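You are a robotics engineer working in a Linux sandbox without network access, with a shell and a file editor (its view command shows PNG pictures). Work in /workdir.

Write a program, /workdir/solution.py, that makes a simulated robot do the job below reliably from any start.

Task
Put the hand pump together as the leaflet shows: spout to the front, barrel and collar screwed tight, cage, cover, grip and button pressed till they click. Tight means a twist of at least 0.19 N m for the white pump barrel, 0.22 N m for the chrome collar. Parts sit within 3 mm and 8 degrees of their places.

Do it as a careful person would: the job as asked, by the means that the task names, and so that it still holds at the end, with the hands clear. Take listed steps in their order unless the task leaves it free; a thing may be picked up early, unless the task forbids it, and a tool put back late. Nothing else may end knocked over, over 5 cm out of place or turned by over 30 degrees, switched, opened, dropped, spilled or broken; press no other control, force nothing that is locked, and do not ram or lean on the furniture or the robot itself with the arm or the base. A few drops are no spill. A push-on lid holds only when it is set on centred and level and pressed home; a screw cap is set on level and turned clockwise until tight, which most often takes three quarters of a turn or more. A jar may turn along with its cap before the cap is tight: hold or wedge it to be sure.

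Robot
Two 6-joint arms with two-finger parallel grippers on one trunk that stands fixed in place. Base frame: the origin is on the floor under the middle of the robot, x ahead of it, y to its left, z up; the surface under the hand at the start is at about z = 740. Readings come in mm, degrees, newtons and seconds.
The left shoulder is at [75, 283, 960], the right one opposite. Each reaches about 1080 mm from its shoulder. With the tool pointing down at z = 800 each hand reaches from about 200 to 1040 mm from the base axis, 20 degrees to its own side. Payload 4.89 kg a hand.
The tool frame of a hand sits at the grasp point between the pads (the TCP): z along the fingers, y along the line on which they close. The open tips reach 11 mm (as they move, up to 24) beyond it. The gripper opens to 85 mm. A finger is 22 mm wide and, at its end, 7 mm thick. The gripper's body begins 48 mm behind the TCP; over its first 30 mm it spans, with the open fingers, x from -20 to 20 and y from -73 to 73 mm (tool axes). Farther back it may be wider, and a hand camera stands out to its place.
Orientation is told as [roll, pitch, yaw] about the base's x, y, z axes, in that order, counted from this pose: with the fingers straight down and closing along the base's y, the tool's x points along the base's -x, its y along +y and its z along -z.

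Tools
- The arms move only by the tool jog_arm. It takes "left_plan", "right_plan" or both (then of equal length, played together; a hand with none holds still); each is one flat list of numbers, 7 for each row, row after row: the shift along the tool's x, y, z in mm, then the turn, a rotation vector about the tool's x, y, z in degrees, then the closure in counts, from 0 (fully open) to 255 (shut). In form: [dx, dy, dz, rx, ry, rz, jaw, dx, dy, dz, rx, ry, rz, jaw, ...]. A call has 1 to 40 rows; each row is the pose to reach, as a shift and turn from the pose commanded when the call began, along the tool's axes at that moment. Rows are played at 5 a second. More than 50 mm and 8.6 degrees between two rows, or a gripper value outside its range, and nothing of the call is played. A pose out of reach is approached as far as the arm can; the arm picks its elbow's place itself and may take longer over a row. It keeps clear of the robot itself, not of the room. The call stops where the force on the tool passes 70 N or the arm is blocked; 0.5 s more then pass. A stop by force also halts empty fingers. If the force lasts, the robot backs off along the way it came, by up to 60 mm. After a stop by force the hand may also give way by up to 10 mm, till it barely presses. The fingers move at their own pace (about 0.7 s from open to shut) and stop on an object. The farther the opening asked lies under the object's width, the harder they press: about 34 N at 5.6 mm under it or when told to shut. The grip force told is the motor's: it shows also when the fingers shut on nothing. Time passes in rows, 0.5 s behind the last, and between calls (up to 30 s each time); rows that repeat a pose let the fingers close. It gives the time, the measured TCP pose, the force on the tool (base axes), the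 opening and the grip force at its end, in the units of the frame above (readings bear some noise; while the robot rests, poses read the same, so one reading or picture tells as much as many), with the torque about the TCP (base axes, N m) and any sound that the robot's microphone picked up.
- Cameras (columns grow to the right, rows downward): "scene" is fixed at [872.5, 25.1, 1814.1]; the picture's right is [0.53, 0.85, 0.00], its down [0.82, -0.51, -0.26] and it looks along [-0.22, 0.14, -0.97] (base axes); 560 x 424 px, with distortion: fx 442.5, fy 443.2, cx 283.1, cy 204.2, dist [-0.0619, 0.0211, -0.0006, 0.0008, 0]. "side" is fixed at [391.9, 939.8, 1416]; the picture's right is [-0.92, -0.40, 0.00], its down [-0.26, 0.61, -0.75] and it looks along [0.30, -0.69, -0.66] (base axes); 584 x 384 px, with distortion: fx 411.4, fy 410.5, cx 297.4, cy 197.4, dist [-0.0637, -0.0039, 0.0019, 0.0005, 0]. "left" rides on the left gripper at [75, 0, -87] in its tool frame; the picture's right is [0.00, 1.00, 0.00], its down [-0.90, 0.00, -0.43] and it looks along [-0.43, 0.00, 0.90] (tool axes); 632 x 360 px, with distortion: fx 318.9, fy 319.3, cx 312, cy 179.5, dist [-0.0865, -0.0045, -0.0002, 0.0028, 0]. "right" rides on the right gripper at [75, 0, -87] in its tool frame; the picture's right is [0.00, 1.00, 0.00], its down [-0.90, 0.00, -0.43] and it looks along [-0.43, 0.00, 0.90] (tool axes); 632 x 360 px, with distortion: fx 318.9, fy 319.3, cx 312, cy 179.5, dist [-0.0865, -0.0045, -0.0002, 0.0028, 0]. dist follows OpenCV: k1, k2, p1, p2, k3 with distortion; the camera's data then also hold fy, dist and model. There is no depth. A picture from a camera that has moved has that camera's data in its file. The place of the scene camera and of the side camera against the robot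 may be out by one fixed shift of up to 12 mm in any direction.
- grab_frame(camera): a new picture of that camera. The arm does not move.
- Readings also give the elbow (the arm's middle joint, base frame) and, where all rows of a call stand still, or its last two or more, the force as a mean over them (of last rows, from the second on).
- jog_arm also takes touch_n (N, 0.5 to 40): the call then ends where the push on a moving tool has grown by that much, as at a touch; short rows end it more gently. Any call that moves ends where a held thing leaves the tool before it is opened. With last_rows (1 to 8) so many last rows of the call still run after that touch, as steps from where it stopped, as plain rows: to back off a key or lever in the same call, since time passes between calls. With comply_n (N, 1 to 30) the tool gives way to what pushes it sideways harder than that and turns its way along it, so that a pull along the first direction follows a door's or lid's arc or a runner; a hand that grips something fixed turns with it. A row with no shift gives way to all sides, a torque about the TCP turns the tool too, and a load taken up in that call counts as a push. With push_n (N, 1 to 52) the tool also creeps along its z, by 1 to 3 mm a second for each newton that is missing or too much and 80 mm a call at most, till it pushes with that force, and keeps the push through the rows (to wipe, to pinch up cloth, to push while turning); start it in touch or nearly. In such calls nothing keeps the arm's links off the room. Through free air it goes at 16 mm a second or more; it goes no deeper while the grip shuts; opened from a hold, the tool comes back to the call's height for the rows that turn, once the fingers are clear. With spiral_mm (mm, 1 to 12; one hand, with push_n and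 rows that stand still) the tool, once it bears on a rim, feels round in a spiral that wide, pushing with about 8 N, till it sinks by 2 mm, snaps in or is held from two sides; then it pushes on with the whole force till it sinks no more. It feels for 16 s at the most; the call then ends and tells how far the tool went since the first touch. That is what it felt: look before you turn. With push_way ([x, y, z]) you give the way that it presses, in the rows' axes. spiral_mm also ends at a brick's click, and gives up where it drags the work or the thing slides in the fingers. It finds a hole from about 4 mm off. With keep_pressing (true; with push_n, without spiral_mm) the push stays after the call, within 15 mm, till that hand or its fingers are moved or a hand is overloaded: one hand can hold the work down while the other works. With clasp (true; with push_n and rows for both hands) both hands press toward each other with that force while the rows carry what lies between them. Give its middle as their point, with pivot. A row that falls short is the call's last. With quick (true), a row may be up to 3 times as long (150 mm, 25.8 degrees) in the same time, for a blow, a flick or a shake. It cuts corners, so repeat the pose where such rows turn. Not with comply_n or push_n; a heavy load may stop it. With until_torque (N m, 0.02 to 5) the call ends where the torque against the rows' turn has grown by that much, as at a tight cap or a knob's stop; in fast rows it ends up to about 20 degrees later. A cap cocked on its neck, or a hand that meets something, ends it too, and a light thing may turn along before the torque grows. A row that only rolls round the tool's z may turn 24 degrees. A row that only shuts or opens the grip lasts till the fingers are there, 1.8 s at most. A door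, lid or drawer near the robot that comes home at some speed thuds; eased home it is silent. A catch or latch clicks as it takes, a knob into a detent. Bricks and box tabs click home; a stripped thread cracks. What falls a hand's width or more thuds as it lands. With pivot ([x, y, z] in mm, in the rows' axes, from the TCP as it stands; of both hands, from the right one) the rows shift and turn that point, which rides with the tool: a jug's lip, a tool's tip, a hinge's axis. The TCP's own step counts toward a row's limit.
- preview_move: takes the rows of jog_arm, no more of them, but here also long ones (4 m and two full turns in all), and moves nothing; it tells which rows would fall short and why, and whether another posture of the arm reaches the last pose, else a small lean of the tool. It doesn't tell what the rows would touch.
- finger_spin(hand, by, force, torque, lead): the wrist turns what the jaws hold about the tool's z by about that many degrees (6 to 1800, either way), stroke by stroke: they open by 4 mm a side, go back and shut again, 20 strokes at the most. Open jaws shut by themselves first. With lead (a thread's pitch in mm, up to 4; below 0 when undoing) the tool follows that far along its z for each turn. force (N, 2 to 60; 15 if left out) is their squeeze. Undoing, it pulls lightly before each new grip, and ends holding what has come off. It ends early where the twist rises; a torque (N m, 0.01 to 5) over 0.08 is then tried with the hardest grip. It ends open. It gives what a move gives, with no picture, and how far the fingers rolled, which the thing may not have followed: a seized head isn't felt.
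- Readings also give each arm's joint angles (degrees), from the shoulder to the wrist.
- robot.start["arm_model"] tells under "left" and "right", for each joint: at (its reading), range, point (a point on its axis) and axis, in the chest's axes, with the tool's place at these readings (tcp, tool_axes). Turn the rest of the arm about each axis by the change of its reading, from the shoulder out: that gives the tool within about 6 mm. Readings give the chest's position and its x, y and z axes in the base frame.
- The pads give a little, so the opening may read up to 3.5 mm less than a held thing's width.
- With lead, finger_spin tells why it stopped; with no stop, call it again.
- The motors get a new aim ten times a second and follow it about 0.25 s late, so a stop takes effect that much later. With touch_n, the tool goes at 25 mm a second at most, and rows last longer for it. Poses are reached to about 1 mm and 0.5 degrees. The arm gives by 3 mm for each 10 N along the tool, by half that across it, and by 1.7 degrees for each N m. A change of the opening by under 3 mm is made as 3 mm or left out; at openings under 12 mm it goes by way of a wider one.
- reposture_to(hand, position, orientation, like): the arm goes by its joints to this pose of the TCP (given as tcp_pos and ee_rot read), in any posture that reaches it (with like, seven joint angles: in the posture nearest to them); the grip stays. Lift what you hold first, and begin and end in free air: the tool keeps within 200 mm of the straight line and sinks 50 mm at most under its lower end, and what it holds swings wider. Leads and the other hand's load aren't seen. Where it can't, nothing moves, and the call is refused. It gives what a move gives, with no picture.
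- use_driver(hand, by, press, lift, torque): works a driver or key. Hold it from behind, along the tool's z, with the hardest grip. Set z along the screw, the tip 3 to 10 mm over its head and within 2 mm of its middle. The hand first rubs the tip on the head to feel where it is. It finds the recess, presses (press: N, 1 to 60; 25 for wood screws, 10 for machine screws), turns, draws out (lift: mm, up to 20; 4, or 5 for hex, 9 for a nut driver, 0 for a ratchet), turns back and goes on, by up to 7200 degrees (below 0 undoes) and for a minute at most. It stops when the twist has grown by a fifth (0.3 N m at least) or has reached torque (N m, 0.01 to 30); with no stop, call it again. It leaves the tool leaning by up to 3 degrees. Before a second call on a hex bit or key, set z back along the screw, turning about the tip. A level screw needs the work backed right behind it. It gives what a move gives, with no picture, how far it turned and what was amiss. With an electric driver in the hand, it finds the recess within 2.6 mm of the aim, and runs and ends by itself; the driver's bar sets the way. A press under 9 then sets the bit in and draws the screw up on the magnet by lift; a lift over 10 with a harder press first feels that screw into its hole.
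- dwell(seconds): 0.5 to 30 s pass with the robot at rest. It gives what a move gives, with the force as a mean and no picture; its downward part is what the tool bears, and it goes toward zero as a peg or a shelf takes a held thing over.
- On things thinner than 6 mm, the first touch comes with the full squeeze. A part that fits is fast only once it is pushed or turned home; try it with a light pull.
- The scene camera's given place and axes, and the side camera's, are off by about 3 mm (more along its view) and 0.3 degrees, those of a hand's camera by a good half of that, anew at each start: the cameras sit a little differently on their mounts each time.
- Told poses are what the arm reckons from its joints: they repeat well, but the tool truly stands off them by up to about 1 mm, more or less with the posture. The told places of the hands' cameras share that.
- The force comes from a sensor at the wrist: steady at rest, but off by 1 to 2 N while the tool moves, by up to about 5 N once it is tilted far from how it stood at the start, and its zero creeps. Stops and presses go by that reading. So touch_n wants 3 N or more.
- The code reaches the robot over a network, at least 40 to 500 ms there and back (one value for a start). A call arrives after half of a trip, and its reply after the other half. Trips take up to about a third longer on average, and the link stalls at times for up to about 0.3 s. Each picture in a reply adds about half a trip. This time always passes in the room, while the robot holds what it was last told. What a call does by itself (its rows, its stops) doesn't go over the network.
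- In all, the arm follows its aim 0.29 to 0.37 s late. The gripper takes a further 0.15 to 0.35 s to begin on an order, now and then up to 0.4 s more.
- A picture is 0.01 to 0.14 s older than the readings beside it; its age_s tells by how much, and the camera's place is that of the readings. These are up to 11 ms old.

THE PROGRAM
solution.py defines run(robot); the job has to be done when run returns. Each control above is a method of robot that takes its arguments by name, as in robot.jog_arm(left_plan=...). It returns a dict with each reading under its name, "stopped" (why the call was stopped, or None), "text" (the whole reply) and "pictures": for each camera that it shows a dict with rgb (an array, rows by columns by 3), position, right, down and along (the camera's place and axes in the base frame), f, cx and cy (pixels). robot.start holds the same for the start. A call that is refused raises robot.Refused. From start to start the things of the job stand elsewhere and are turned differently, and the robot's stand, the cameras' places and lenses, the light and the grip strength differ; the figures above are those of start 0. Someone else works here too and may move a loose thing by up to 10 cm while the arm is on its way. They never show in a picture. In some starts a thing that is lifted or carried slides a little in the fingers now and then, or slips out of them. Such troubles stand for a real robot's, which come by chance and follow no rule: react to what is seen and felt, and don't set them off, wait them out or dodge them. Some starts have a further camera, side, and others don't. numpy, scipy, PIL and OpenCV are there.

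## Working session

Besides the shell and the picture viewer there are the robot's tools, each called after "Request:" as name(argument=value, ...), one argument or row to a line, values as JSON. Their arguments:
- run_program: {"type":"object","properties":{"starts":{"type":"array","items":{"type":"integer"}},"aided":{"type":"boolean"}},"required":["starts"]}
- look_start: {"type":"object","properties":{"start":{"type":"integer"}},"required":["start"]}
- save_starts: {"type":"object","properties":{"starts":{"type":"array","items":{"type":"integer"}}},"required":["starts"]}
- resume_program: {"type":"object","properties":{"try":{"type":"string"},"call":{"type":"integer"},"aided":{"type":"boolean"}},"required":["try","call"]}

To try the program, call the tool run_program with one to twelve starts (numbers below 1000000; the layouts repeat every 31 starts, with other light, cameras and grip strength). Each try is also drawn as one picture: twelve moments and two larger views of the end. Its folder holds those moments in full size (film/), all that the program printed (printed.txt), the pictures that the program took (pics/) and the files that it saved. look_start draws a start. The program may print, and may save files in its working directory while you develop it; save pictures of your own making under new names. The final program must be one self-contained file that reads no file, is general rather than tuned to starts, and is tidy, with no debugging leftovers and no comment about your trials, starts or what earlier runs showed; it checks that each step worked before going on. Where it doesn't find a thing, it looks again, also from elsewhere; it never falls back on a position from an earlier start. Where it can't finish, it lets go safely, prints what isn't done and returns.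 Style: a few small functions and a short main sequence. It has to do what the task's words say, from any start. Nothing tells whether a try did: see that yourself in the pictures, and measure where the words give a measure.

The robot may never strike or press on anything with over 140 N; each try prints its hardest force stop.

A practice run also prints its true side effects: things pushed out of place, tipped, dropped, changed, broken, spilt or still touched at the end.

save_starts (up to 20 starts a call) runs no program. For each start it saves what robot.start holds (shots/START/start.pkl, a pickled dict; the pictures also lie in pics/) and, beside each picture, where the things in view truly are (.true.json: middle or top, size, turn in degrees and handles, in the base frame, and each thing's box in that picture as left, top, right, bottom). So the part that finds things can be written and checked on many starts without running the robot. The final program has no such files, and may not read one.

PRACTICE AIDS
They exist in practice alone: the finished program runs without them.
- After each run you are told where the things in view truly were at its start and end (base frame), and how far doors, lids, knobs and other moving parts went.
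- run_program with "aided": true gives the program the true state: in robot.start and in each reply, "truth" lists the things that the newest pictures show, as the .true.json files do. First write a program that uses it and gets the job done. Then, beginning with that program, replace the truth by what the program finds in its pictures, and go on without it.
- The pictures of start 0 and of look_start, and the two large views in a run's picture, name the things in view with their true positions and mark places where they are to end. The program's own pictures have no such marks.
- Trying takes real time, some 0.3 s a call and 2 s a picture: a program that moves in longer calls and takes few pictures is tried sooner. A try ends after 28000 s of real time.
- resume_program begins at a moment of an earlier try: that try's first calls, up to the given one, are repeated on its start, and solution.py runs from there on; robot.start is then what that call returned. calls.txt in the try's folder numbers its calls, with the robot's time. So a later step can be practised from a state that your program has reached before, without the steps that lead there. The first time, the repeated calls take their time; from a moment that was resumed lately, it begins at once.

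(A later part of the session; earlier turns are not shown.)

Request:
run_program(
  starts=[2031,2032,2033,2034,2035,2036,2037,2038],
)

```text
start 2031: the program ran to its end; ended at 1471 s after 564 calls; force stops 0; side effects: none; picture: runs/056_start2031/film.png
truly, at the start (base frame, mm): blue valve ball middle [620.0, 60.0, 748.0], turned 117.0 degrees; black gasket middle [907.0, 112.0, 742.0], turned 89.0 degrees; chrome spout middle [726.0, 456.0, 758.0], turned 32.0 degrees; green outlet valve middle [728.0, 9.0, 757.0], turned -137.0 degrees; orange plunger middle [693.0, -166.0, 797.0], turned -165.0 degrees; grey guide bush middle [995.0, -141.0, 748.0], turned 6.0 degrees; red rod seal middle [664.0, 113.0, 742.0], turned 64.0 degrees; yellow ball cage middle [674.0, -113.0, 759.0], turned -92.0 degrees; white pump barrel middle [681.0, 212.0, 767.0], turned -157.0 degrees; chrome valve cover middle [741.0, -196.0, 759.0], turned -92.0 degrees; chrome collar middle [812.0, -43.0, 765.0], turned -92.0 degrees; black ribbed grip middle [725.0, 307.0, 750.0], turned -116.0 degrees; grey grip button middle [799.0, -117.0, 763.0], turned 178.0 degrees; hand pump leaflet middle [942.0, 372.0, 873.0], turned -90.0 degrees; small draining board middle [779.0, -117.0, 750.0], turned -92.0 degrees
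truly, at the end (base frame, mm): blue valve ball middle [794.0, 130.0, 809.0], turned 141.0 degrees; black gasket middle [793.0, 130.0, 837.0], turned -9.0 degrees; chrome spout middle [760.0, 130.0, 857.0], turned -89.0 degrees; green outlet valve middle [739.0, 130.0, 876.0], turned -117.0 degrees; orange plunger middle [795.0, 130.0, 871.0], turned -138.0 degrees; grey guide bush middle [794.0, 130.0, 881.0], turned 45.0 degrees; red rod seal middle [795.0, 130.0, 892.0], turned 71.0 degrees; yellow ball cage middle [794.0, 130.0, 811.0], turned -56.0 degrees; white pump barrel middle [794.0, 130.0, 835.0], turned 53.0 degrees; chrome valve cover middle [738.0, 130.0, 879.0], turned -56.0 degrees; chrome collar middle [794.0, 130.0, 884.0], turned -85.0 degrees; black ribbed grip middle [795.0, 130.0, 918.0], turned -119.0 degrees; grey grip button middle [795.0, 130.0, 929.0], turned -152.0 degrees; red outlet valve middle [679.0, 695.0, 758.0], turned -90.0 degrees; white hose elbow middle [739.0, 649.0, 769.0], turned -90.0 degrees; blue inlet valve middle [679.0, 750.0, 758.0], turned -90.0 degrees
The barrel is tight at 0.53 N m.
The collar is tight at 0.50 N m.
The pump is put together.

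start 2032: the program ran to its end; ended at 1554 s after 667 calls; force stops 0; side effects: none; picture: runs/056_start2032/film.png
truly, at the start (base frame, mm): blue valve ball middle [678.0, -111.0, 756.0], turned -20.0 degrees; black gasket middle [628.0, 111.0, 742.0], turned -164.0 degrees; chrome spout middle [670.0, 552.0, 758.0], turned 14.0 degrees; green outlet valve middle [962.0, -87.0, 757.0], turned 62.0 degrees; orange plunger middle [593.0, 15.0, 789.0], turned 171.0 degrees; grey guide bush middle [773.0, -197.0, 748.0], turned -131.0 degrees; red rod seal middle [908.0, -163.0, 747.0], turned -115.0 degrees; yellow ball cage middle [711.0, -9.0, 759.0], turned -142.0 degrees; white pump barrel middle [652.0, 292.0, 767.0], turned -171.0 degrees; chrome valve cover middle [787.0, -103.0, 759.0], turned -92.0 degrees; chrome collar middle [857.0, 50.0, 765.0], turned -92.0 degrees; black ribbed grip middle [668.0, 385.0, 750.0], turned -129.0 degrees; grey grip button middle [859.0, -30.0, 763.0], turned -92.0 degrees; small draining board middle [824.0, -24.0, 750.0], turned -92.0 degrees
truly, at the end (base frame, mm): black gasket middle [745.0, 181.0, 837.0], turned -166.0 degrees; chrome spout middle [710.0, 180.0, 857.0], turned -90.0 degrees; orange plunger middle [745.0, 180.0, 871.0], turned -168.0 degrees; grey guide bush middle [744.0, 180.0, 881.0], turned -118.0 degrees; yellow ball cage middle [744.0, 180.0, 811.0], turned -93.0 degrees; white pump barrel middle [744.0, 180.0, 835.0], turned 42.0 degrees; chrome valve cover middle [689.0, 180.0, 879.0], turned -65.0 degrees; chrome collar middle [744.0, 180.0, 884.0], turned -101.0 degrees; black ribbed grip middle [745.0, 180.0, 918.0], turned -138.0 degrees; grey grip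 button middle [745.0, 180.0, 930.0], turned -89.0 degrees; white hose elbow middle [689.0, 699.0, 769.0], turned -90.0 degrees; red outlet valve middle [629.0, 745.0, 758.0], turned -90.0 degrees; blue inlet valve middle [629.0, 800.0, 758.0], turned -90.0 degrees; green pressure sensor middle [754.0, 710.0, 762.0], turned -90.0 degrees; brass thumb nut middle [689.0, 775.0, 755.0], turned -90.0 degrees; hand pump leaflet middle [888.0, 420.0, 873.0], turned -90.0 degrees
the cage is no longer where it was
The barrel is tight at 0.83 N m.
the spout slipped out of the fingers
The collar is tight at 0.77 N m.
the valve slipped out of the fingers
The pump is put together.

start 2033: the program ran to its end; ended at 1499 s after 598 calls; force stops 0; side effects: none; picture: runs/056_start2033/film.png
truly, at the start (base frame, mm): blue valve ball middle [905.0, 32.0, 748.0], turned -8.0 degrees; black gasket middle [918.0, -25.0, 749.0], turned -95.0 degrees; chrome spout middle [715.0, 452.0, 758.0], turned 150.0 degrees; green outlet valve middle [626.0, -137.0, 749.0], turned 159.0 degrees; orange plunger middle [848.0, -253.0, 797.0], turned -7.0 degrees; grey guide bush middle [1003.0, -120.0, 748.0], turned -15.0 degrees; red rod seal middle [663.0, 160.0, 742.0], turned -73.0 degrees; yellow ball cage middle [689.0, -155.0, 759.0], turned -90.0 degrees; white pump barrel middle [780.0, 189.0, 785.0], turned -77.0 degrees; chrome valve cover middle [753.0, -185.0, 759.0], turned 52.0 degrees; chrome collar middle [815.0, -95.0, 765.0], turned -87.0 degrees; black ribbed grip middle [659.0, 252.0, 750.0], turned -127.0 degrees; grey grip button middle [829.0, -160.0, 763.0], turned -90.0 degrees
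truly, at the end (base frame, mm): blue valve ball middle [794.0, 80.0, 809.0], turned -44.0 degrees; black gasket middle [795.0, 80.0, 837.0], turned -175.0 degrees; chrome spout middle [759.0, 80.0, 857.0], turned -89.0 degrees; green outlet valve middle [738.0, 81.0, 876.0], turned -167.0 degrees; orange plunger middle [794.0, 80.0, 871.0], turned 11.0 degrees; grey guide bush middle [794.0, 80.0, 881.0], turned 24.0 degrees; red rod seal middle [794.0, 80.0, 892.0], turned -56.0 degrees; yellow ball cage middle [794.0, 80.0, 811.0], turned -60.0 degrees; white pump barrel middle [794.0, 80.0, 835.0], turned -69.0 degrees; chrome valve cover middle [738.0, 80.0, 879.0], turned 99.0 degrees; chrome collar middle [794.0, 80.0, 884.0], turned -80.0 degrees; black ribbed grip middle [794.0, 80.0, 918.0], turned -124.0 degrees; grey grip button middle [794.0, 80.0, 929.0], turned -69.0 degrees; red outlet valve middle [679.0, 645.0, 758.0], turned -90.0 degrees; white hose elbow middle [739.0, 599.0, 769.0], turned -90.0 degrees; blue inlet valve middle [679.0, 700.0, 758.0], turned -90.0 degrees
The barrel is tight at 0.88 N m.
The collar is tight at 0.54 N m.
The pump is put together.

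start 2034: the program ran to its end; ended at 1399 s after 590 calls; force stops 0; side effects: none; picture: runs/056_start2034/film.png
truly, at the start (base frame, mm): blue valve ball middle [832.0, 150.0, 748.0], turned -52.0 degrees; black gasket middle [705.0, 174.0, 742.0], turned -14.0 degrees; chrome spout middle [687.0, 540.0, 758.0], turned 106.0 degrees; green outlet valve middle [994.0, -121.0, 749.0], turned -113.0 degrees; orange plunger middle [812.0, -155.0, 789.0], turned 156.0 degrees; grey guide bush middle [814.0, -83.0, 756.0], turned 27.0 degrees; red rod seal middle [891.0, -137.0, 748.0], turned 121.0 degrees; yellow ball cage middle [689.0, -5.0, 759.0], turned -90.0 degrees; white pump barrel middle [776.0, 382.0, 785.0], turned -60.0 degrees; chrome valve cover middle [742.0, -66.0, 759.0], turned -99.0 degrees; chrome collar middle [813.0, 82.0, 765.0], turned -67.0 degrees; black ribbed grip middle [670.0, 399.0, 750.0], turned -53.0 degrees; grey grip button middle [829.0, -10.0, 763.0], turned -90.0 degrees
truly, at the end (base frame, mm): black gasket middle [793.0, 231.0, 837.0], turned -11.0 degrees; chrome spout middle [760.0, 230.0, 857.0], turned -90.0 degrees; orange plunger middle [794.0, 230.0, 871.0], turned 176.0 degrees; grey guide bush middle [794.0, 230.0, 881.0], turned 51.0 degrees; yellow ball cage middle [794.0, 230.0, 811.0], turned -63.0 degrees; white pump barrel middle [794.0, 230.0, 835.0], turned -62.0 degrees; chrome valve cover middle [739.0, 230.0, 879.0], turned -79.0 degrees; chrome collar middle [794.0, 230.0, 884.0], turned -62.0 degrees; black ribbed grip middle [794.0, 230.0, 918.0], turned -59.0 degrees; grey grip button middle [794.0, 230.0, 929.0], turned -69.0 degrees; white hose elbow middle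 [739.0, 750.0, 769.0], turned -90.0 degrees; red outlet valve middle [679.0, 795.0, 758.0], turned -90.0 degrees
The barrel is tight at 0.66 N m.
the left arm did not get where it should: 
the plunger slipped out of the fingers
The collar is tight at 0.67 N m.
The pump is put together.

start 2035: the program ran to its end; ended at 1404 s after 526 calls; force stops 0; side effects: none; picture: runs/056_start2035/film.png
truly, at the start (base frame, mm): blue valve ball middle [565.0, 11.0, 748.0], turned -116.0 degrees; black gasket middle [840.0, 252.0, 742.0], turned 166.0 degrees; chrome spout middle [667.0, 640.0, 758.0], turned -102.0 degrees; green outlet valve middle [578.0, 73.0, 749.0], turned -64.0 degrees; orange plunger middle [657.0, -105.0, 789.0], turned 170.0 degrees; grey guide bush middle [901.0, 49.0, 753.0], turned -19.0 degrees; red rod seal middle [665.0, 214.0, 742.0], turned 25.0 degrees; yellow ball cage middle [639.0, 45.0, 759.0], turned -90.0 degrees; white pump barrel middle [677.0, 429.0, 785.0], turned -81.0 degrees; chrome valve cover middle [730.0, -101.0, 752.0], turned 1.0 degrees; chrome collar middle [774.0, 120.0, 765.0], turned -90.0 degrees; black ribbed grip middle [633.0, 520.0, 750.0], turned 76.0 degrees; grey grip button middle [779.0, 40.0, 763.0], turned -90.0 degrees; hand pump leaflet middle [887.0, 521.0, 873.0], turned -88.0 degrees; small draining board middle [744.0, 45.0, 750.0], turned -90.0 degrees
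truly, at the end (base frame, mm): blue valve ball middle [744.0, 280.0, 809.0], turned -83.0 degrees; black gasket middle [744.0, 281.0, 837.0], turned -132.0 degrees; chrome spout middle [710.0, 280.0, 857.0], turned -89.0 degrees; green outlet valve middle [688.0, 280.0, 876.0], turned -31.0 degrees; orange plunger middle [745.0, 279.0, 871.0], turned -164.0 degrees; grey guide bush middle [744.0, 280.0, 881.0], turned -14.0 degrees; red rod seal middle [744.0, 280.0, 892.0], turned 28.0 degrees; yellow ball cage middle [744.0, 280.0, 811.0], turned -72.0 degrees; white pump barrel middle [744.0, 280.0, 835.0], turned -90.0 degrees; chrome valve cover middle [689.0, 280.0, 879.0], turned 129.0 degrees; chrome collar middle [744.0, 280.0, 884.0], turned -114.0 degrees; black ribbed grip middle [745.0, 279.0, 918.0], turned 52.0 degrees; grey grip button middle [745.0, 279.0, 930.0], turned -78.0 degrees; white hose elbow middle [689.0, 799.0, 769.0], turned -90.0 degrees; hand pump leaflet middle [887.0, 521.0, 873.0], turned -88.0 degrees; red outlet valve middle [629.0, 845.0, 758.0], turned -90.0 degrees
The barrel is tight at 0.76 N m.
The collar is tight at 0.50 N m.
The pump is put together.

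start 2036: the program ran to its end; ended at 1576 s after 609 calls; force stops 0; side effects: none; picture: runs/056_start2036/film.png
truly, at the start (base frame, mm): blue valve ball middle [639.0, 135.0, 748.0], turned 47.0 degrees; black gasket middle [892.0, 157.0, 742.0], turned 115.0 degrees; chrome spout middle [675.0, 559.0, 758.0], turned 76.0 degrees; green outlet valve middle [573.0, 187.0, 749.0], turned -83.0 degrees; orange plunger middle [946.0, 85.0, 789.0], turned 163.0 degrees; grey guide bush middle [683.0, 228.0, 748.0], turned -58.0 degrees; red rod seal middle [827.0, 184.0, 742.0], turned 76.0 degrees; yellow ball cage middle [652.0, 2.0, 759.0], turned -122.0 degrees; white pump barrel middle [718.0, 425.0, 767.0], turned -141.0 degrees; chrome valve cover middle [720.0, -52.0, 759.0], turned 7.0 degrees; chrome collar middle [773.0, 94.0, 765.0], turned 149.0 degrees; black ribbed grip middle [593.0, 443.0, 750.0], turned -94.0 degrees; grey grip button middle [784.0, 25.0, 755.0], turned -127.0 degrees; hand pump leaflet middle [892.0, 479.0, 873.0], turned -90.0 degrees; small draining board middle [744.0, -5.0, 750.0], turned -90.0 degrees
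truly, at the end (base frame, mm): blue valve ball middle [744.0, 230.0, 809.0], turned 134.0 degrees; black gasket middle [744.0, 230.0, 837.0], turned 107.0 degrees; chrome spout middle [710.0, 230.0, 857.0], turned -90.0 degrees; green outlet valve middle [687.0, 230.0, 876.0], turned -71.0 degrees; orange plunger middle [745.0, 230.0, 871.0], turned 165.0 degrees; grey guide bush middle [744.0, 230.0, 881.0], turned -83.0 degrees; red rod seal middle [744.0, 229.0, 892.0], turned 61.0 degrees; yellow ball cage middle [744.0, 230.0, 811.0], turned -103.0 degrees; white pump barrel middle [744.0, 230.0, 835.0], turned 45.0 degrees; chrome valve cover middle [688.0, 230.0, 879.0], turned 34.0 degrees; chrome collar middle [744.0, 230.0, 884.0], turned 156.0 degrees; black ribbed grip middle [745.0, 230.0, 918.0], turned -115.0 degrees; grey grip button middle [745.0, 230.0, 929.0], turned -105.0 degrees; white hose elbow middle [689.0, 749.0, 769.0], turned -90.0 degrees; red outlet valve middle [629.0, 795.0, 758.0], turned -90.0 degrees; green pressure sensor middle [754.0, 760.0, 762.0], turned -90.0 degrees
The barrel is tight at 0.73 N m.
the plunger does not go on
The collar is tight at 0.54 N m.
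The pump is put together.

start 2037: the program ran to its end; ended at 1518 s after 645 calls; force stops 0; side effects: none; picture: runs/056_start2037/film.png
truly, at the start (base frame, mm): blue valve ball middle [932.0, -104.0, 756.0], turned 148.0 degrees; black gasket middle [652.0, 70.0, 742.0], turned -112.0 degrees; chrome spout middle [680.0, 402.0, 758.0], turned -102.0 degrees; green outlet valve middle [730.0, 23.0, 749.0], turned 141.0 degrees; orange plunger middle [991.0, 97.0, 789.0], turned 96.0 degrees; grey guide bush middle [848.0, -301.0, 748.0], turned -179.0 degrees; red rod seal middle [877.0, 58.0, 742.0], turned -100.0 degrees; yellow ball cage middle [673.0, -140.0, 759.0], turned -8.0 degrees; white pump barrel middle [673.0, 170.0, 785.0], turned -122.0 degrees; chrome valve cover middle [743.0, -232.0, 759.0], turned 165.0 degrees; chrome collar middle [824.0, -80.0, 765.0], turned -90.0 degrees; black ribbed grip middle [671.0, 310.0, 750.0], turned -71.0 degrees; grey grip button middle [829.0, -160.0, 763.0], turned -90.0 degrees
truly, at the end (base frame, mm): blue valve ball middle [794.0, 80.0, 809.0], turned 163.0 degrees; black gasket middle [795.0, 80.0, 837.0], turned -112.0 degrees; chrome spout middle [760.0, 80.0, 857.0], turned -90.0 degrees; green outlet valve middle [739.0, 79.0, 876.0], turned 153.0 degrees; orange plunger middle [795.0, 80.0, 871.0], turned 122.0 degrees; red rod seal middle [794.0, 80.0, 892.0], turned -87.0 degrees; yellow ball cage middle [794.0, 80.0, 811.0], turned 32.0 degrees; white pump barrel middle [794.0, 80.0, 835.0], turned -109.0 degrees; chrome valve cover middle [738.0, 80.0, 879.0], turned -164.0 degrees; chrome collar middle [794.0, 80.0, 884.0], turned -84.0 degrees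; black ribbed grip middle [795.0, 80.0, 918.0], turned -74.0 degrees; grey grip button middle [795.0, 80.0, 929.0], turned -72.0 degrees; red outlet valve middle [679.0, 645.0, 758.0], turned -90.0 degrees; white hose elbow middle [739.0, 600.0, 769.0], turned -90.0 degrees; blue inlet valve middle [679.0, 700.0, 758.0], turned -90.0 degrees; brass thumb nut middle [739.0, 675.0, 755.0], turned -90.0 degrees
The barrel is tight at 0.58 N m.
The collar is tight at 0.50 N m.
The pump is put together.

start 2038: the program ran to its end; ended at 1248 s after 484 calls; force stops 0; side effects: none; picture: runs/056_start2038/film.png
truly, at the start (base frame, mm): blue valve ball middle [604.0, 410.0, 748.0], turned 90.0 degrees; black gasket middle [935.0, -2.0, 742.0], turned 82.0 degrees; chrome spout middle [689.0, 607.0, 758.0], turned -94.0 degrees; green outlet valve middle [781.0, -44.0, 757.0], turned -126.0 degrees; orange plunger middle [856.0, 268.0, 789.0], turned 107.0 degrees; grey guide bush middle [942.0, 175.0, 748.0], turned -77.0 degrees; red rod seal middle [631.0, -84.0, 750.0], turned -95.0 degrees; yellow ball cage middle [613.0, 38.0, 759.0], turned -90.0 degrees; white pump barrel middle [717.0, 468.0, 785.0], turned -87.0 degrees; chrome valve cover middle [696.0, -65.0, 759.0], turned -133.0 degrees; chrome collar middle [748.0, 113.0, 765.0], turned -90.0 degrees; black ribbed grip middle [605.0, 489.0, 750.0], turned -75.0 degrees; grey grip button middle [731.0, 26.0, 761.0], turned 38.0 degrees; small draining board middle [718.0, 38.0, 750.0], turned -90.0 degrees
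truly, at the end (base frame, mm): blue valve ball middle [744.0, 280.0, 809.0], turned 78.0 degrees; black gasket middle [744.0, 280.0, 837.0], turned 76.0 degrees; chrome spout middle [710.0, 280.0, 857.0], turned -91.0 degrees; orange plunger middle [745.0, 280.0, 871.0], turned 107.0 degrees; grey guide bush middle [744.0, 280.0, 881.0], turned -72.0 degrees; red rod seal middle [744.0, 280.0, 892.0], turned -68.0 degrees; yellow ball cage middle [744.0, 280.0, 811.0], turned -60.0 degrees; white pump barrel middle [744.0, 280.0, 835.0], turned -109.0 degrees; chrome valve cover middle [688.0, 280.0, 879.0], turned -106.0 degrees; chrome collar middle [744.0, 280.0, 884.0], turned -90.0 degrees; black ribbed grip middle [745.0, 280.0, 918.0], turned -99.0 degrees; grey grip button middle [745.0, 280.0, 929.0], turned 31.0 degrees; white hose elbow middle [689.0, 799.0, 769.0], turned -90.0 degrees; hand pump leaflet middle [891.0, 529.0, 873.0], turned -91.0 degrees; red outlet valve middle [629.0, 845.0, 758.0], turned -90.0 degrees
The barrel is tight at 0.69 N m.
The collar is tight at 0.50 N m.
The pump is put together.
```

```bash
cd /workdir; cmp solution.py dev/final_056.py && echo same; wc -l solution.py; ls runs | tail -12
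```

```text
same
1769 solution.py
055_start23
055_start3
055_start7
055_start9
056_start2031
056_start2032
056_start2033
056_start2034
056_start2035
056_start2036
056_start2037
056_start2038
```

Request:
run_program(
  starts=[2039,2040,2041,2042,2043,2044,2045,2046],
)

```text
start 2039: the program ran to its end; ended at 1470 s after 617 calls; force stops 0; side effects: none; picture: runs/057_start2039/film.png
truly, at the start (base frame, mm): blue valve ball middle [910.0, -157.0, 756.0], turned -153.0 degrees; black gasket middle [886.0, 124.0, 742.0], turned -103.0 degrees; chrome spout middle [700.0, 574.0, 758.0], turned 25.0 degrees; green outlet valve middle [975.0, -13.0, 749.0], turned 80.0 degrees; orange plunger middle [999.0, -163.0, 789.0], turned 64.0 degrees; grey guide bush middle [700.0, 112.0, 748.0], turned -175.0 degrees; red rod seal middle [777.0, 256.0, 742.0], turned -75.0 degrees; yellow ball cage middle [661.0, -61.0, 759.0], turned -92.0 degrees; white pump barrel middle [685.0, 224.0, 785.0], turned -121.0 degrees; chrome valve cover middle [728.0, -120.0, 759.0], turned -30.0 degrees; chrome collar middle [799.0, 9.0, 765.0], turned -92.0 degrees; black ribbed grip middle [718.0, 452.0, 750.0], turned -122.0 degrees; grey grip button middle [788.0, -87.0, 761.0], turned 92.0 degrees; small draining board middle [766.0, -65.0, 750.0], turned -92.0 degrees
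truly, at the end (base frame, mm): blue valve ball middle [794.0, 180.0, 809.0], turned -135.0 degrees; black gasket middle [793.0, 180.0, 837.0], turned -170.0 degrees; chrome spout middle [759.0, 180.0, 857.0], turned -90.0 degrees; green outlet valve middle [739.0, 180.0, 876.0], turned 115.0 degrees; orange plunger middle [795.0, 180.0, 871.0], turned 108.0 degrees; grey guide bush middle [794.0, 180.0, 881.0], turned -166.0 degrees; red rod seal middle [794.0, 180.0, 892.0], turned 1.0 degrees; yellow ball cage middle [794.0, 180.0, 811.0], turned -65.0 degrees; white pump barrel middle [794.0, 180.0, 835.0], turned -112.0 degrees; chrome valve cover middle [738.0, 180.0, 879.0], turned 0.0 degrees; chrome collar middle [794.0, 180.0, 884.0], turned -84.0 degrees; black ribbed grip middle [795.0, 180.0, 918.0], turned -131.0 degrees; grey grip button middle [795.0, 180.0, 929.0], turned 179.0 degrees; red outlet valve middle [679.0, 745.0, 758.0], turned -90.0 degrees; white hose elbow middle [739.0, 700.0, 769.0], turned -90.0 degrees; blue inlet valve middle [679.0, 800.0, 758.0], turned -90.0 degrees
the bush is no longer where it was
The barrel is tight at 0.60 N m.
The collar is tight at 0.52 N m.
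The pump is put together.

start 2040: the program ran to its end; ended at 1691 s after 676 calls; force stops 0; side effects: none; picture: runs/057_start2040/film.png
truly, at the start (base frame, mm): blue valve ball middle [837.0, -255.0, 756.0], turned 44.0 degrees; black gasket middle [879.0, -143.0, 750.0], turned -8.0 degrees; chrome spout middle [695.0, 365.0, 758.0], turned -62.0 degrees; green outlet valve middle [756.0, -256.0, 757.0], turned -69.0 degrees; orange plunger middle [931.0, 37.0, 789.0], turned -161.0 degrees; grey guide bush middle [938.0, -256.0, 748.0], turned -138.0 degrees; red rod seal middle [850.0, -174.0, 750.0], turned 127.0 degrees; yellow ball cage middle [634.0, -154.0, 759.0], turned -89.0 degrees; white pump barrel middle [721.0, 203.0, 767.0], turned -41.0 degrees; chrome valve cover middle [705.0, -232.0, 759.0], turned -89.0 degrees; chrome collar middle [767.0, -76.0, 765.0], turned -89.0 degrees; black ribbed grip middle [602.0, 181.0, 750.0], turned -31.0 degrees; grey grip button middle [774.0, -156.0, 763.0], turned -89.0 degrees; small draining board middle [739.0, -152.0, 750.0], turned -89.0 degrees; hand pump leaflet middle [890.0, 326.0, 873.0], turned -89.0 degrees
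truly, at the end (base frame, mm): black gasket middle [745.0, 80.0, 837.0], turned 5.0 degrees; chrome spout middle [709.0, 80.0, 857.0], turned -90.0 degrees; green outlet valve middle [687.0, 80.0, 876.0], turned -21.0 degrees; orange plunger middle [745.0, 80.0, 871.0], turned -167.0 degrees; grey guide bush middle [744.0, 80.0, 881.0], turned -92.0 degrees; red rod seal middle [744.0, 80.0, 892.0], turned 167.0 degrees; yellow ball cage middle [744.0, 80.0, 811.0], turned -50.0 degrees; white pump barrel middle [744.0, 80.0, 835.0], turned 91.0 degrees; chrome valve cover middle [688.0, 80.0, 879.0], turned -77.0 degrees; chrome collar middle [744.0, 80.0, 884.0], turned -85.0 degrees; black ribbed grip middle [745.0, 80.0, 918.0], turned -25.0 degrees; grey grip button middle [745.0, 80.0, 929.0], turned -67.0 degrees; white hose elbow middle [689.0, 600.0, 769.0], turned -90.0 degrees; blue inlet valve middle [629.0, 700.0, 758.0], turned -90.0 degrees; brass thumb nut middle [689.0, 675.0, 755.0], turned -90.0 degrees; green pressure sensor middle [754.0, 610.0, 762.0], turned -90.0 degrees
The barrel is tight at 0.54 N m.
The collar is tight at 0.53 N m.
The pump is put together.

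start 2041: the program ran to its end; ended at 1510 s after 587 calls; force stops 0; side effects: none; picture: runs/057_start2041/film.png
truly, at the start (base frame, mm): blue valve ball middle [678.0, 291.0, 748.0], turned 70.0 degrees; black gasket middle [962.0, 99.0, 747.0], turned -26.0 degrees; chrome spout middle [764.0, 549.0, 758.0], turned -93.0 degrees; green outlet valve middle [752.0, 156.0, 757.0], turned 123.0 degrees; orange plunger middle [715.0, 235.0, 789.0], turned 85.0 degrees; grey guide bush middle [753.0, -107.0, 748.0], turned 176.0 degrees; red rod seal middle [839.0, 184.0, 742.0], turned 15.0 degrees; yellow ball cage middle [689.0, 45.0, 759.0], turned -90.0 degrees; white pump barrel middle [774.0, 434.0, 767.0], turned -134.0 degrees; chrome valve cover middle [759.0, -35.0, 759.0], turned -90.0 degrees; chrome collar middle [824.0, 120.0, 765.0], turned -90.0 degrees; black ribbed grip middle [673.0, 412.0, 750.0], turned 148.0 degrees; grey grip button middle [812.0, 21.0, 760.0], turned -113.0 degrees; small draining board middle [794.0, 45.0, 750.0], turned -90.0 degrees; hand pump leaflet middle [947.0, 543.0, 873.0], turned -90.0 degrees
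truly, at the end (base frame, mm): blue valve ball middle [794.0, 280.0, 809.0], turned 67.0 degrees; black gasket middle [794.0, 281.0, 837.0], turned -46.0 degrees; chrome spout middle [760.0, 280.0, 857.0], turned -90.0 degrees; orange plunger middle [794.0, 280.0, 871.0], turned 75.0 degrees; grey guide bush middle [794.0, 280.0, 881.0], turned -148.0 degrees; red rod seal middle [794.0, 280.0, 892.0], turned -73.0 degrees; yellow ball cage middle [794.0, 280.0, 811.0], turned -66.0 degrees; white pump barrel middle [794.0, 280.0, 835.0], turned 46.0 degrees; chrome valve cover middle [738.0, 280.0, 879.0], turned -70.0 degrees; chrome collar middle [794.0, 280.0, 884.0], turned -105.0 degrees; black ribbed grip middle [794.0, 280.0, 918.0], turned 139.0 degrees; grey grip button middle [794.0, 280.0, 929.0], turned -20.0 degrees; white hose elbow middle [739.0, 799.0, 769.0], turned -90.0 degrees
The barrel is tight at 0.72 N m.
The collar is tight at 0.77 N m.
The pump is put together.

start 2042: the program ran to its end; ended at 1495 s after 614 calls; force stops 0; side effects: none; picture: runs/057_start2042/film.png
truly, at the start (base frame, mm): blue valve ball middle [878.0, 111.0, 748.0], turned -2.0 degrees; black gasket middle [686.0, -191.0, 750.0], turned 80.0 degrees; chrome spout middle [718.0, 485.0, 758.0], turned 44.0 degrees; green outlet valve middle [716.0, 122.0, 749.0], turned -57.0 degrees; orange plunger middle [713.0, 206.0, 789.0], turned 85.0 degrees; grey guide bush middle [726.0, -245.0, 753.0], turned -22.0 degrees; red rod seal middle [641.0, 177.0, 742.0], turned -93.0 degrees; yellow ball cage middle [730.0, -111.0, 759.0], turned -91.0 degrees; white pump barrel middle [767.0, 331.0, 767.0], turned 112.0 degrees; chrome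 valve cover middle [798.0, -192.0, 759.0], turned -91.0 degrees; chrome collar middle [866.0, -38.0, 765.0], turned -91.0 degrees; black ribbed grip middle [652.0, 315.0, 750.0], turned -150.0 degrees; grey grip button middle [870.0, -118.0, 763.0], turned -91.0 degrees; hand pump leaflet middle [938.0, 370.0, 873.0], turned -90.0 degrees; white hose elbow middle [739.0, 649.0, 769.0], turned -90.0 degrees; green pressure sensor middle [804.0, 660.0, 762.0], turned -90.0 degrees
truly, at the end (base frame, mm): blue valve ball middle [794.0, 130.0, 809.0], turned -29.0 degrees; black gasket middle [793.0, 130.0, 837.0], turned 106.0 degrees; chrome spout middle [760.0, 130.0, 857.0], turned -90.0 degrees; green outlet valve middle [739.0, 130.0, 876.0], turned -53.0 degrees; orange plunger middle [795.0, 130.0, 871.0], turned 84.0 degrees; grey guide bush middle [794.0, 130.0, 881.0], turned 27.0 degrees; red rod seal middle [794.0, 130.0, 892.0], turned -95.0 degrees; yellow ball cage middle [794.0, 130.0, 811.0], turned -58.0 degrees; white pump barrel middle [794.0, 130.0, 835.0], turned 166.0 degrees; chrome valve cover middle [738.0, 130.0, 879.0], turned -76.0 degrees; chrome collar middle [794.0, 130.0, 884.0], turned -87.0 degrees; black ribbed grip middle [795.0, 130.0, 918.0], turned -151.0 degrees; grey grip button middle [795.0, 130.0, 929.0], turned -94.0 degrees; red outlet valve middle [679.0, 695.0, 758.0], turned -90.0 degrees; white hose elbow middle [739.0, 649.0, 769.0], turned -90.0 degrees; blue inlet valve middle [679.0, 750.0, 758.0], turned -90.0 degrees
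The barrel is tight at 0.61 N m.
The collar is tight at 0.58 N m.
The pump is put together.

start 2043: the program ran to its end; ended at 1277 s after 537 calls; force stops 0; side effects: none; picture: runs/057_start2043/film.png
truly, at the start (base frame, mm): blue valve ball middle [609.0, 4.0, 748.0], turned 84.0 degrees; black gasket middle [713.0, 324.0, 742.0], turned -108.0 degrees; chrome spout middle [718.0, 599.0, 758.0], turned -106.0 degrees; green outlet valve middle [816.0, -27.0, 757.0], turned -141.0 degrees; orange plunger middle [982.0, 57.0, 789.0], turned 24.0 degrees; grey guide bush middle [734.0, -89.0, 753.0], turned -66.0 degrees; red rod seal middle [892.0, 242.0, 742.0], turned -158.0 degrees; yellow ball cage middle [689.0, 45.0, 759.0], turned -90.0 degrees; white pump barrel middle [746.0, 426.0, 785.0], turned -99.0 degrees; chrome valve cover middle [768.0, -15.0, 759.0], turned 95.0 degrees; chrome collar middle [824.0, 120.0, 765.0], turned -90.0 degrees; black ribbed grip middle [654.0, 499.0, 750.0], turned 129.0 degrees; grey grip button middle [829.0, 40.0, 763.0], turned -90.0 degrees; small draining board middle [794.0, 45.0, 750.0], turned -90.0 degrees; hand pump leaflet middle [938.0, 523.0, 873.0], turned -87.0 degrees
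truly, at the end (base frame, mm): blue valve ball middle [794.0, 280.0, 809.0], turned 109.0 degrees; black gasket middle [794.0, 281.0, 837.0], turned -107.0 degrees; chrome spout middle [759.0, 280.0, 857.0], turned -89.0 degrees; green outlet valve middle [738.0, 280.0, 876.0], turned -116.0 degrees; orange plunger middle [794.0, 280.0, 871.0], turned 30.0 degrees; grey guide bush middle [794.0, 280.0, 881.0], turned -10.0 degrees; red rod seal middle [795.0, 280.0, 892.0], turned -168.0 degrees; yellow ball cage middle [794.0, 280.0, 811.0], turned -71.0 degrees; white pump barrel middle [794.0, 280.0, 835.0], turned -107.0 degrees; chrome valve cover middle [738.0, 280.0, 879.0], turned 115.0 degrees; chrome collar middle [794.0, 280.0, 884.0], turned -100.0 degrees; black ribbed grip middle [794.0, 280.0, 918.0], turned 106.0 degrees; grey grip button middle [794.0, 280.0, 929.0], turned -75.0 degrees; white hose elbow middle [739.0, 799.0, 769.0], turned -90.0 degrees
The barrel is tight at 0.57 N m.
The collar is tight at 0.54 N m.
The pump is put together.

start 2044: the program ran to its end; ended at 1458 s after 619 calls; force stops 1, the hardest at 70 N; side effects: none; picture: runs/057_start2044/film.png
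truly, at the start (base frame, mm): blue valve ball middle [673.0, 143.0, 748.0], turned -21.0 degrees; black gasket middle [973.0, -175.0, 747.0], turned 103.0 degrees; chrome spout middle [760.0, 413.0, 758.0], turned -95.0 degrees; green outlet valve middle [964.0, 20.0, 757.0], turned -122.0 degrees; orange plunger middle [940.0, -70.0, 797.0], turned -72.0 degrees; grey guide bush middle [909.0, 109.0, 748.0], turned -159.0 degrees; red rod seal middle [733.0, -217.0, 747.0], turned 71.0 degrees; yellow ball cage middle [706.0, -81.0, 759.0], turned -93.0 degrees; white pump barrel middle [780.0, 249.0, 767.0], turned 140.0 degrees; chrome valve cover middle [780.0, -140.0, 759.0], turned -156.0 degrees; chrome collar middle [862.0, -31.0, 765.0], turned -108.0 degrees; black ribbed grip middle [654.0, 311.0, 750.0], turned 109.0 degrees; grey grip button middle [867.0, -96.0, 761.0], turned -151.0 degrees; hand pump leaflet middle [938.0, 370.0, 873.0], turned -90.0 degrees; small draining board middle [810.0, -87.0, 750.0], turned -93.0 degrees
truly, at the end (base frame, mm): blue valve ball middle [794.0, 130.0, 809.0], turned -6.0 degrees; black gasket middle [793.0, 131.0, 837.0], turned 113.0 degrees; chrome spout middle [760.0, 130.0, 857.0], turned -89.0 degrees; green outlet valve middle [739.0, 130.0, 876.0], turned -109.0 degrees; orange plunger middle [795.0, 130.0, 871.0], turned -55.0 degrees; grey guide bush middle [794.0, 130.0, 881.0], turned -90.0 degrees; red rod seal middle [794.0, 130.0, 892.0], turned -138.0 degrees; yellow ball cage middle [794.0, 130.0, 811.0], turned -69.0 degrees; white pump barrel middle [794.0, 130.0, 835.0], turned 169.0 degrees; chrome valve cover middle [738.0, 130.0, 879.0], turned -126.0 degrees; chrome collar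 middle [794.0, 130.0, 884.0], turned -115.0 degrees; black ribbed grip middle [795.0, 130.0, 918.0], turned 100.0 degrees; grey grip button middle [795.0, 130.0, 929.0], turned -88.0 degrees; red outlet valve middle [679.0, 695.0, 758.0], turned -90.0 degrees; white hose elbow middle [739.0, 650.0, 769.0], turned -90.0 degrees; blue inlet valve middle [679.0, 750.0, 758.0], turned -90.0 degrees
The barrel is tight at 0.51 N m.
The collar is tight at 0.52 N m.
The pump is put together.

start 2045: the program ran to its end; ended at 1538 s after 572 calls; force stops 0; side effects: none; picture: runs/057_start2045/film.png
truly, at the start (base frame, mm): blue valve ball middle [894.0, -40.0, 756.0], turned 59.0 degrees; black gasket middle [890.0, 128.0, 742.0], turned 27.0 degrees; chrome spout middle [741.0, 536.0, 758.0], turned 144.0 degrees; green outlet valve middle [855.0, -118.0, 757.0], turned 69.0 degrees; orange plunger middle [1002.0, -86.0, 789.0], turned -104.0 degrees; grey guide bush middle [907.0, -102.0, 756.0], turned 139.0 degrees; red rod seal middle [783.0, 104.0, 742.0], turned 51.0 degrees; yellow ball cage middle [689.0, -55.0, 759.0], turned -90.0 degrees; white pump barrel middle [672.0, 229.0, 785.0], turned -103.0 degrees; chrome valve cover middle [750.0, -170.0, 759.0], turned -103.0 degrees; chrome collar middle [824.0, 20.0, 765.0], turned -90.0 degrees; black ribbed grip middle [741.0, 364.0, 750.0], turned 141.0 degrees; grey grip button middle [829.0, -60.0, 763.0], turned -90.0 degrees; small draining board middle [794.0, -55.0, 750.0], turned -90.0 degrees
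truly, at the end (base frame, mm): black gasket middle [795.0, 180.0, 837.0], turned -47.0 degrees; chrome spout middle [760.0, 180.0, 857.0], turned -89.0 degrees; orange plunger middle [795.0, 180.0, 871.0], turned -77.0 degrees; grey guide bush middle [795.0, 180.0, 881.0], turned 166.0 degrees; yellow ball cage middle [794.0, 180.0, 811.0], turned -68.0 degrees; white pump barrel middle [794.0, 180.0, 835.0], turned -100.0 degrees; chrome valve cover middle [738.0, 180.0, 879.0], turned -71.0 degrees; chrome collar middle [794.0, 180.0, 884.0], turned -105.0 degrees; black ribbed grip middle [795.0, 180.0, 918.0], turned 130.0 degrees; grey grip button middle [795.0, 180.0, 929.0], turned -69.0 degrees; red outlet valve middle [679.0, 745.0, 758.0], turned -90.0 degrees; white hose elbow middle [739.0, 699.0, 769.0], turned -90.0 degrees; blue inlet valve middle [679.0, 800.0, 758.0], turned -90.0 degrees; brass thumb nut middle [739.0, 775.0, 755.0], turned -90.0 degrees; green pressure sensor middle [804.0, 710.0, 762.0], turned -90.0 degrees
The barrel is tight at 0.81 N m.
The collar is tight at 0.79 N m.
The pump is put together.

start 2046: the program ran to its end; ended at 1335 s after 535 calls; force stops 0; side effects: none; picture: runs/057_start2046/film.png
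truly, at the start (base frame, mm): blue valve ball middle [738.0, 129.0, 748.0], turned 131.0 degrees; black gasket middle [678.0, 129.0, 748.0], turned -75.0 degrees; chrome spout middle [685.0, 623.0, 758.0], turned 79.0 degrees; green outlet valve middle [925.0, 129.0, 749.0], turned 128.0 degrees; orange plunger middle [578.0, 36.0, 789.0], turned -95.0 degrees; grey guide bush middle [766.0, -77.0, 756.0], turned -173.0 degrees; red rod seal middle [881.0, 105.0, 750.0], turned 71.0 degrees; yellow ball cage middle [626.0, 3.0, 759.0], turned 95.0 degrees; white pump barrel middle [647.0, 361.0, 767.0], turned -32.0 degrees; chrome valve cover middle [691.0, -155.0, 752.0], turned -5.0 degrees; chrome collar middle [774.0, 70.0, 765.0], turned -90.0 degrees; black ribbed grip middle [712.0, 475.0, 750.0], turned 137.0 degrees; grey grip button middle [779.0, -10.0, 763.0], turned -90.0 degrees; small draining board middle [744.0, -5.0, 750.0], turned -90.0 degrees
truly, at the end (base frame, mm): black gasket middle [744.0, 229.0, 837.0], turned -23.0 degrees; chrome spout middle [710.0, 230.0, 857.0], turned -90.0 degrees; orange plunger middle [745.0, 230.0, 871.0], turned -75.0 degrees; grey guide bush middle [745.0, 230.0, 881.0], turned -148.0 degrees; red rod seal middle [744.0, 230.0, 892.0], turned 45.0 degrees; yellow ball cage middle [744.0, 230.0, 811.0], turned 113.0 degrees; white pump barrel middle [744.0, 230.0, 835.0], turned 160.0 degrees; chrome valve cover middle [689.0, 230.0, 879.0], turned 7.0 degrees; chrome collar middle [744.0, 230.0, 884.0], turned -102.0 degrees; black ribbed grip middle [745.0, 230.0, 918.0], turned 122.0 degrees; grey grip button middle [745.0, 230.0, 929.0], turned -63.0 degrees; white hose elbow middle [689.0, 749.0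, 769.0], turned -90.0 degrees; red outlet valve middle [629.0, 795.0, 758.0], turned -90.0 degrees; green pressure sensor middle [754.0, 760.0, 762.0], turned -90.0 degrees; hand pump leaflet middle [893.0, 464.0, 873.0], turned -89.0 degrees; blue inlet valve middle [629.0, 850.0, 758.0], turned -90.0 degrees
The barrel is tight at 0.62 N m.
The collar is tight at 0.49 N m.
the cover slipped out of the fingers
The pump is put together.
```

```bash
cd /workdir; ls runs/057_start2044; cat runs/057_start2044/printed.txt; grep -n -i -E "stop|force" runs/057_start2044/calls.txt | head -20; head -5 runs/057_start2044/calls.txt | cut -c1-300
```

```text
calls.txt
film
film.png
pics
printed.txt
solution.py
The barrel is tight at 0.51 N m.
The collar is tight at 0.52 N m.
The pump is put together.
1 2.5 s jog_arm
2 4.9 s jog_arm
3 5.0 s grab_frame
4 7.0 s jog_arm
5 7.1 s grab_frame
```

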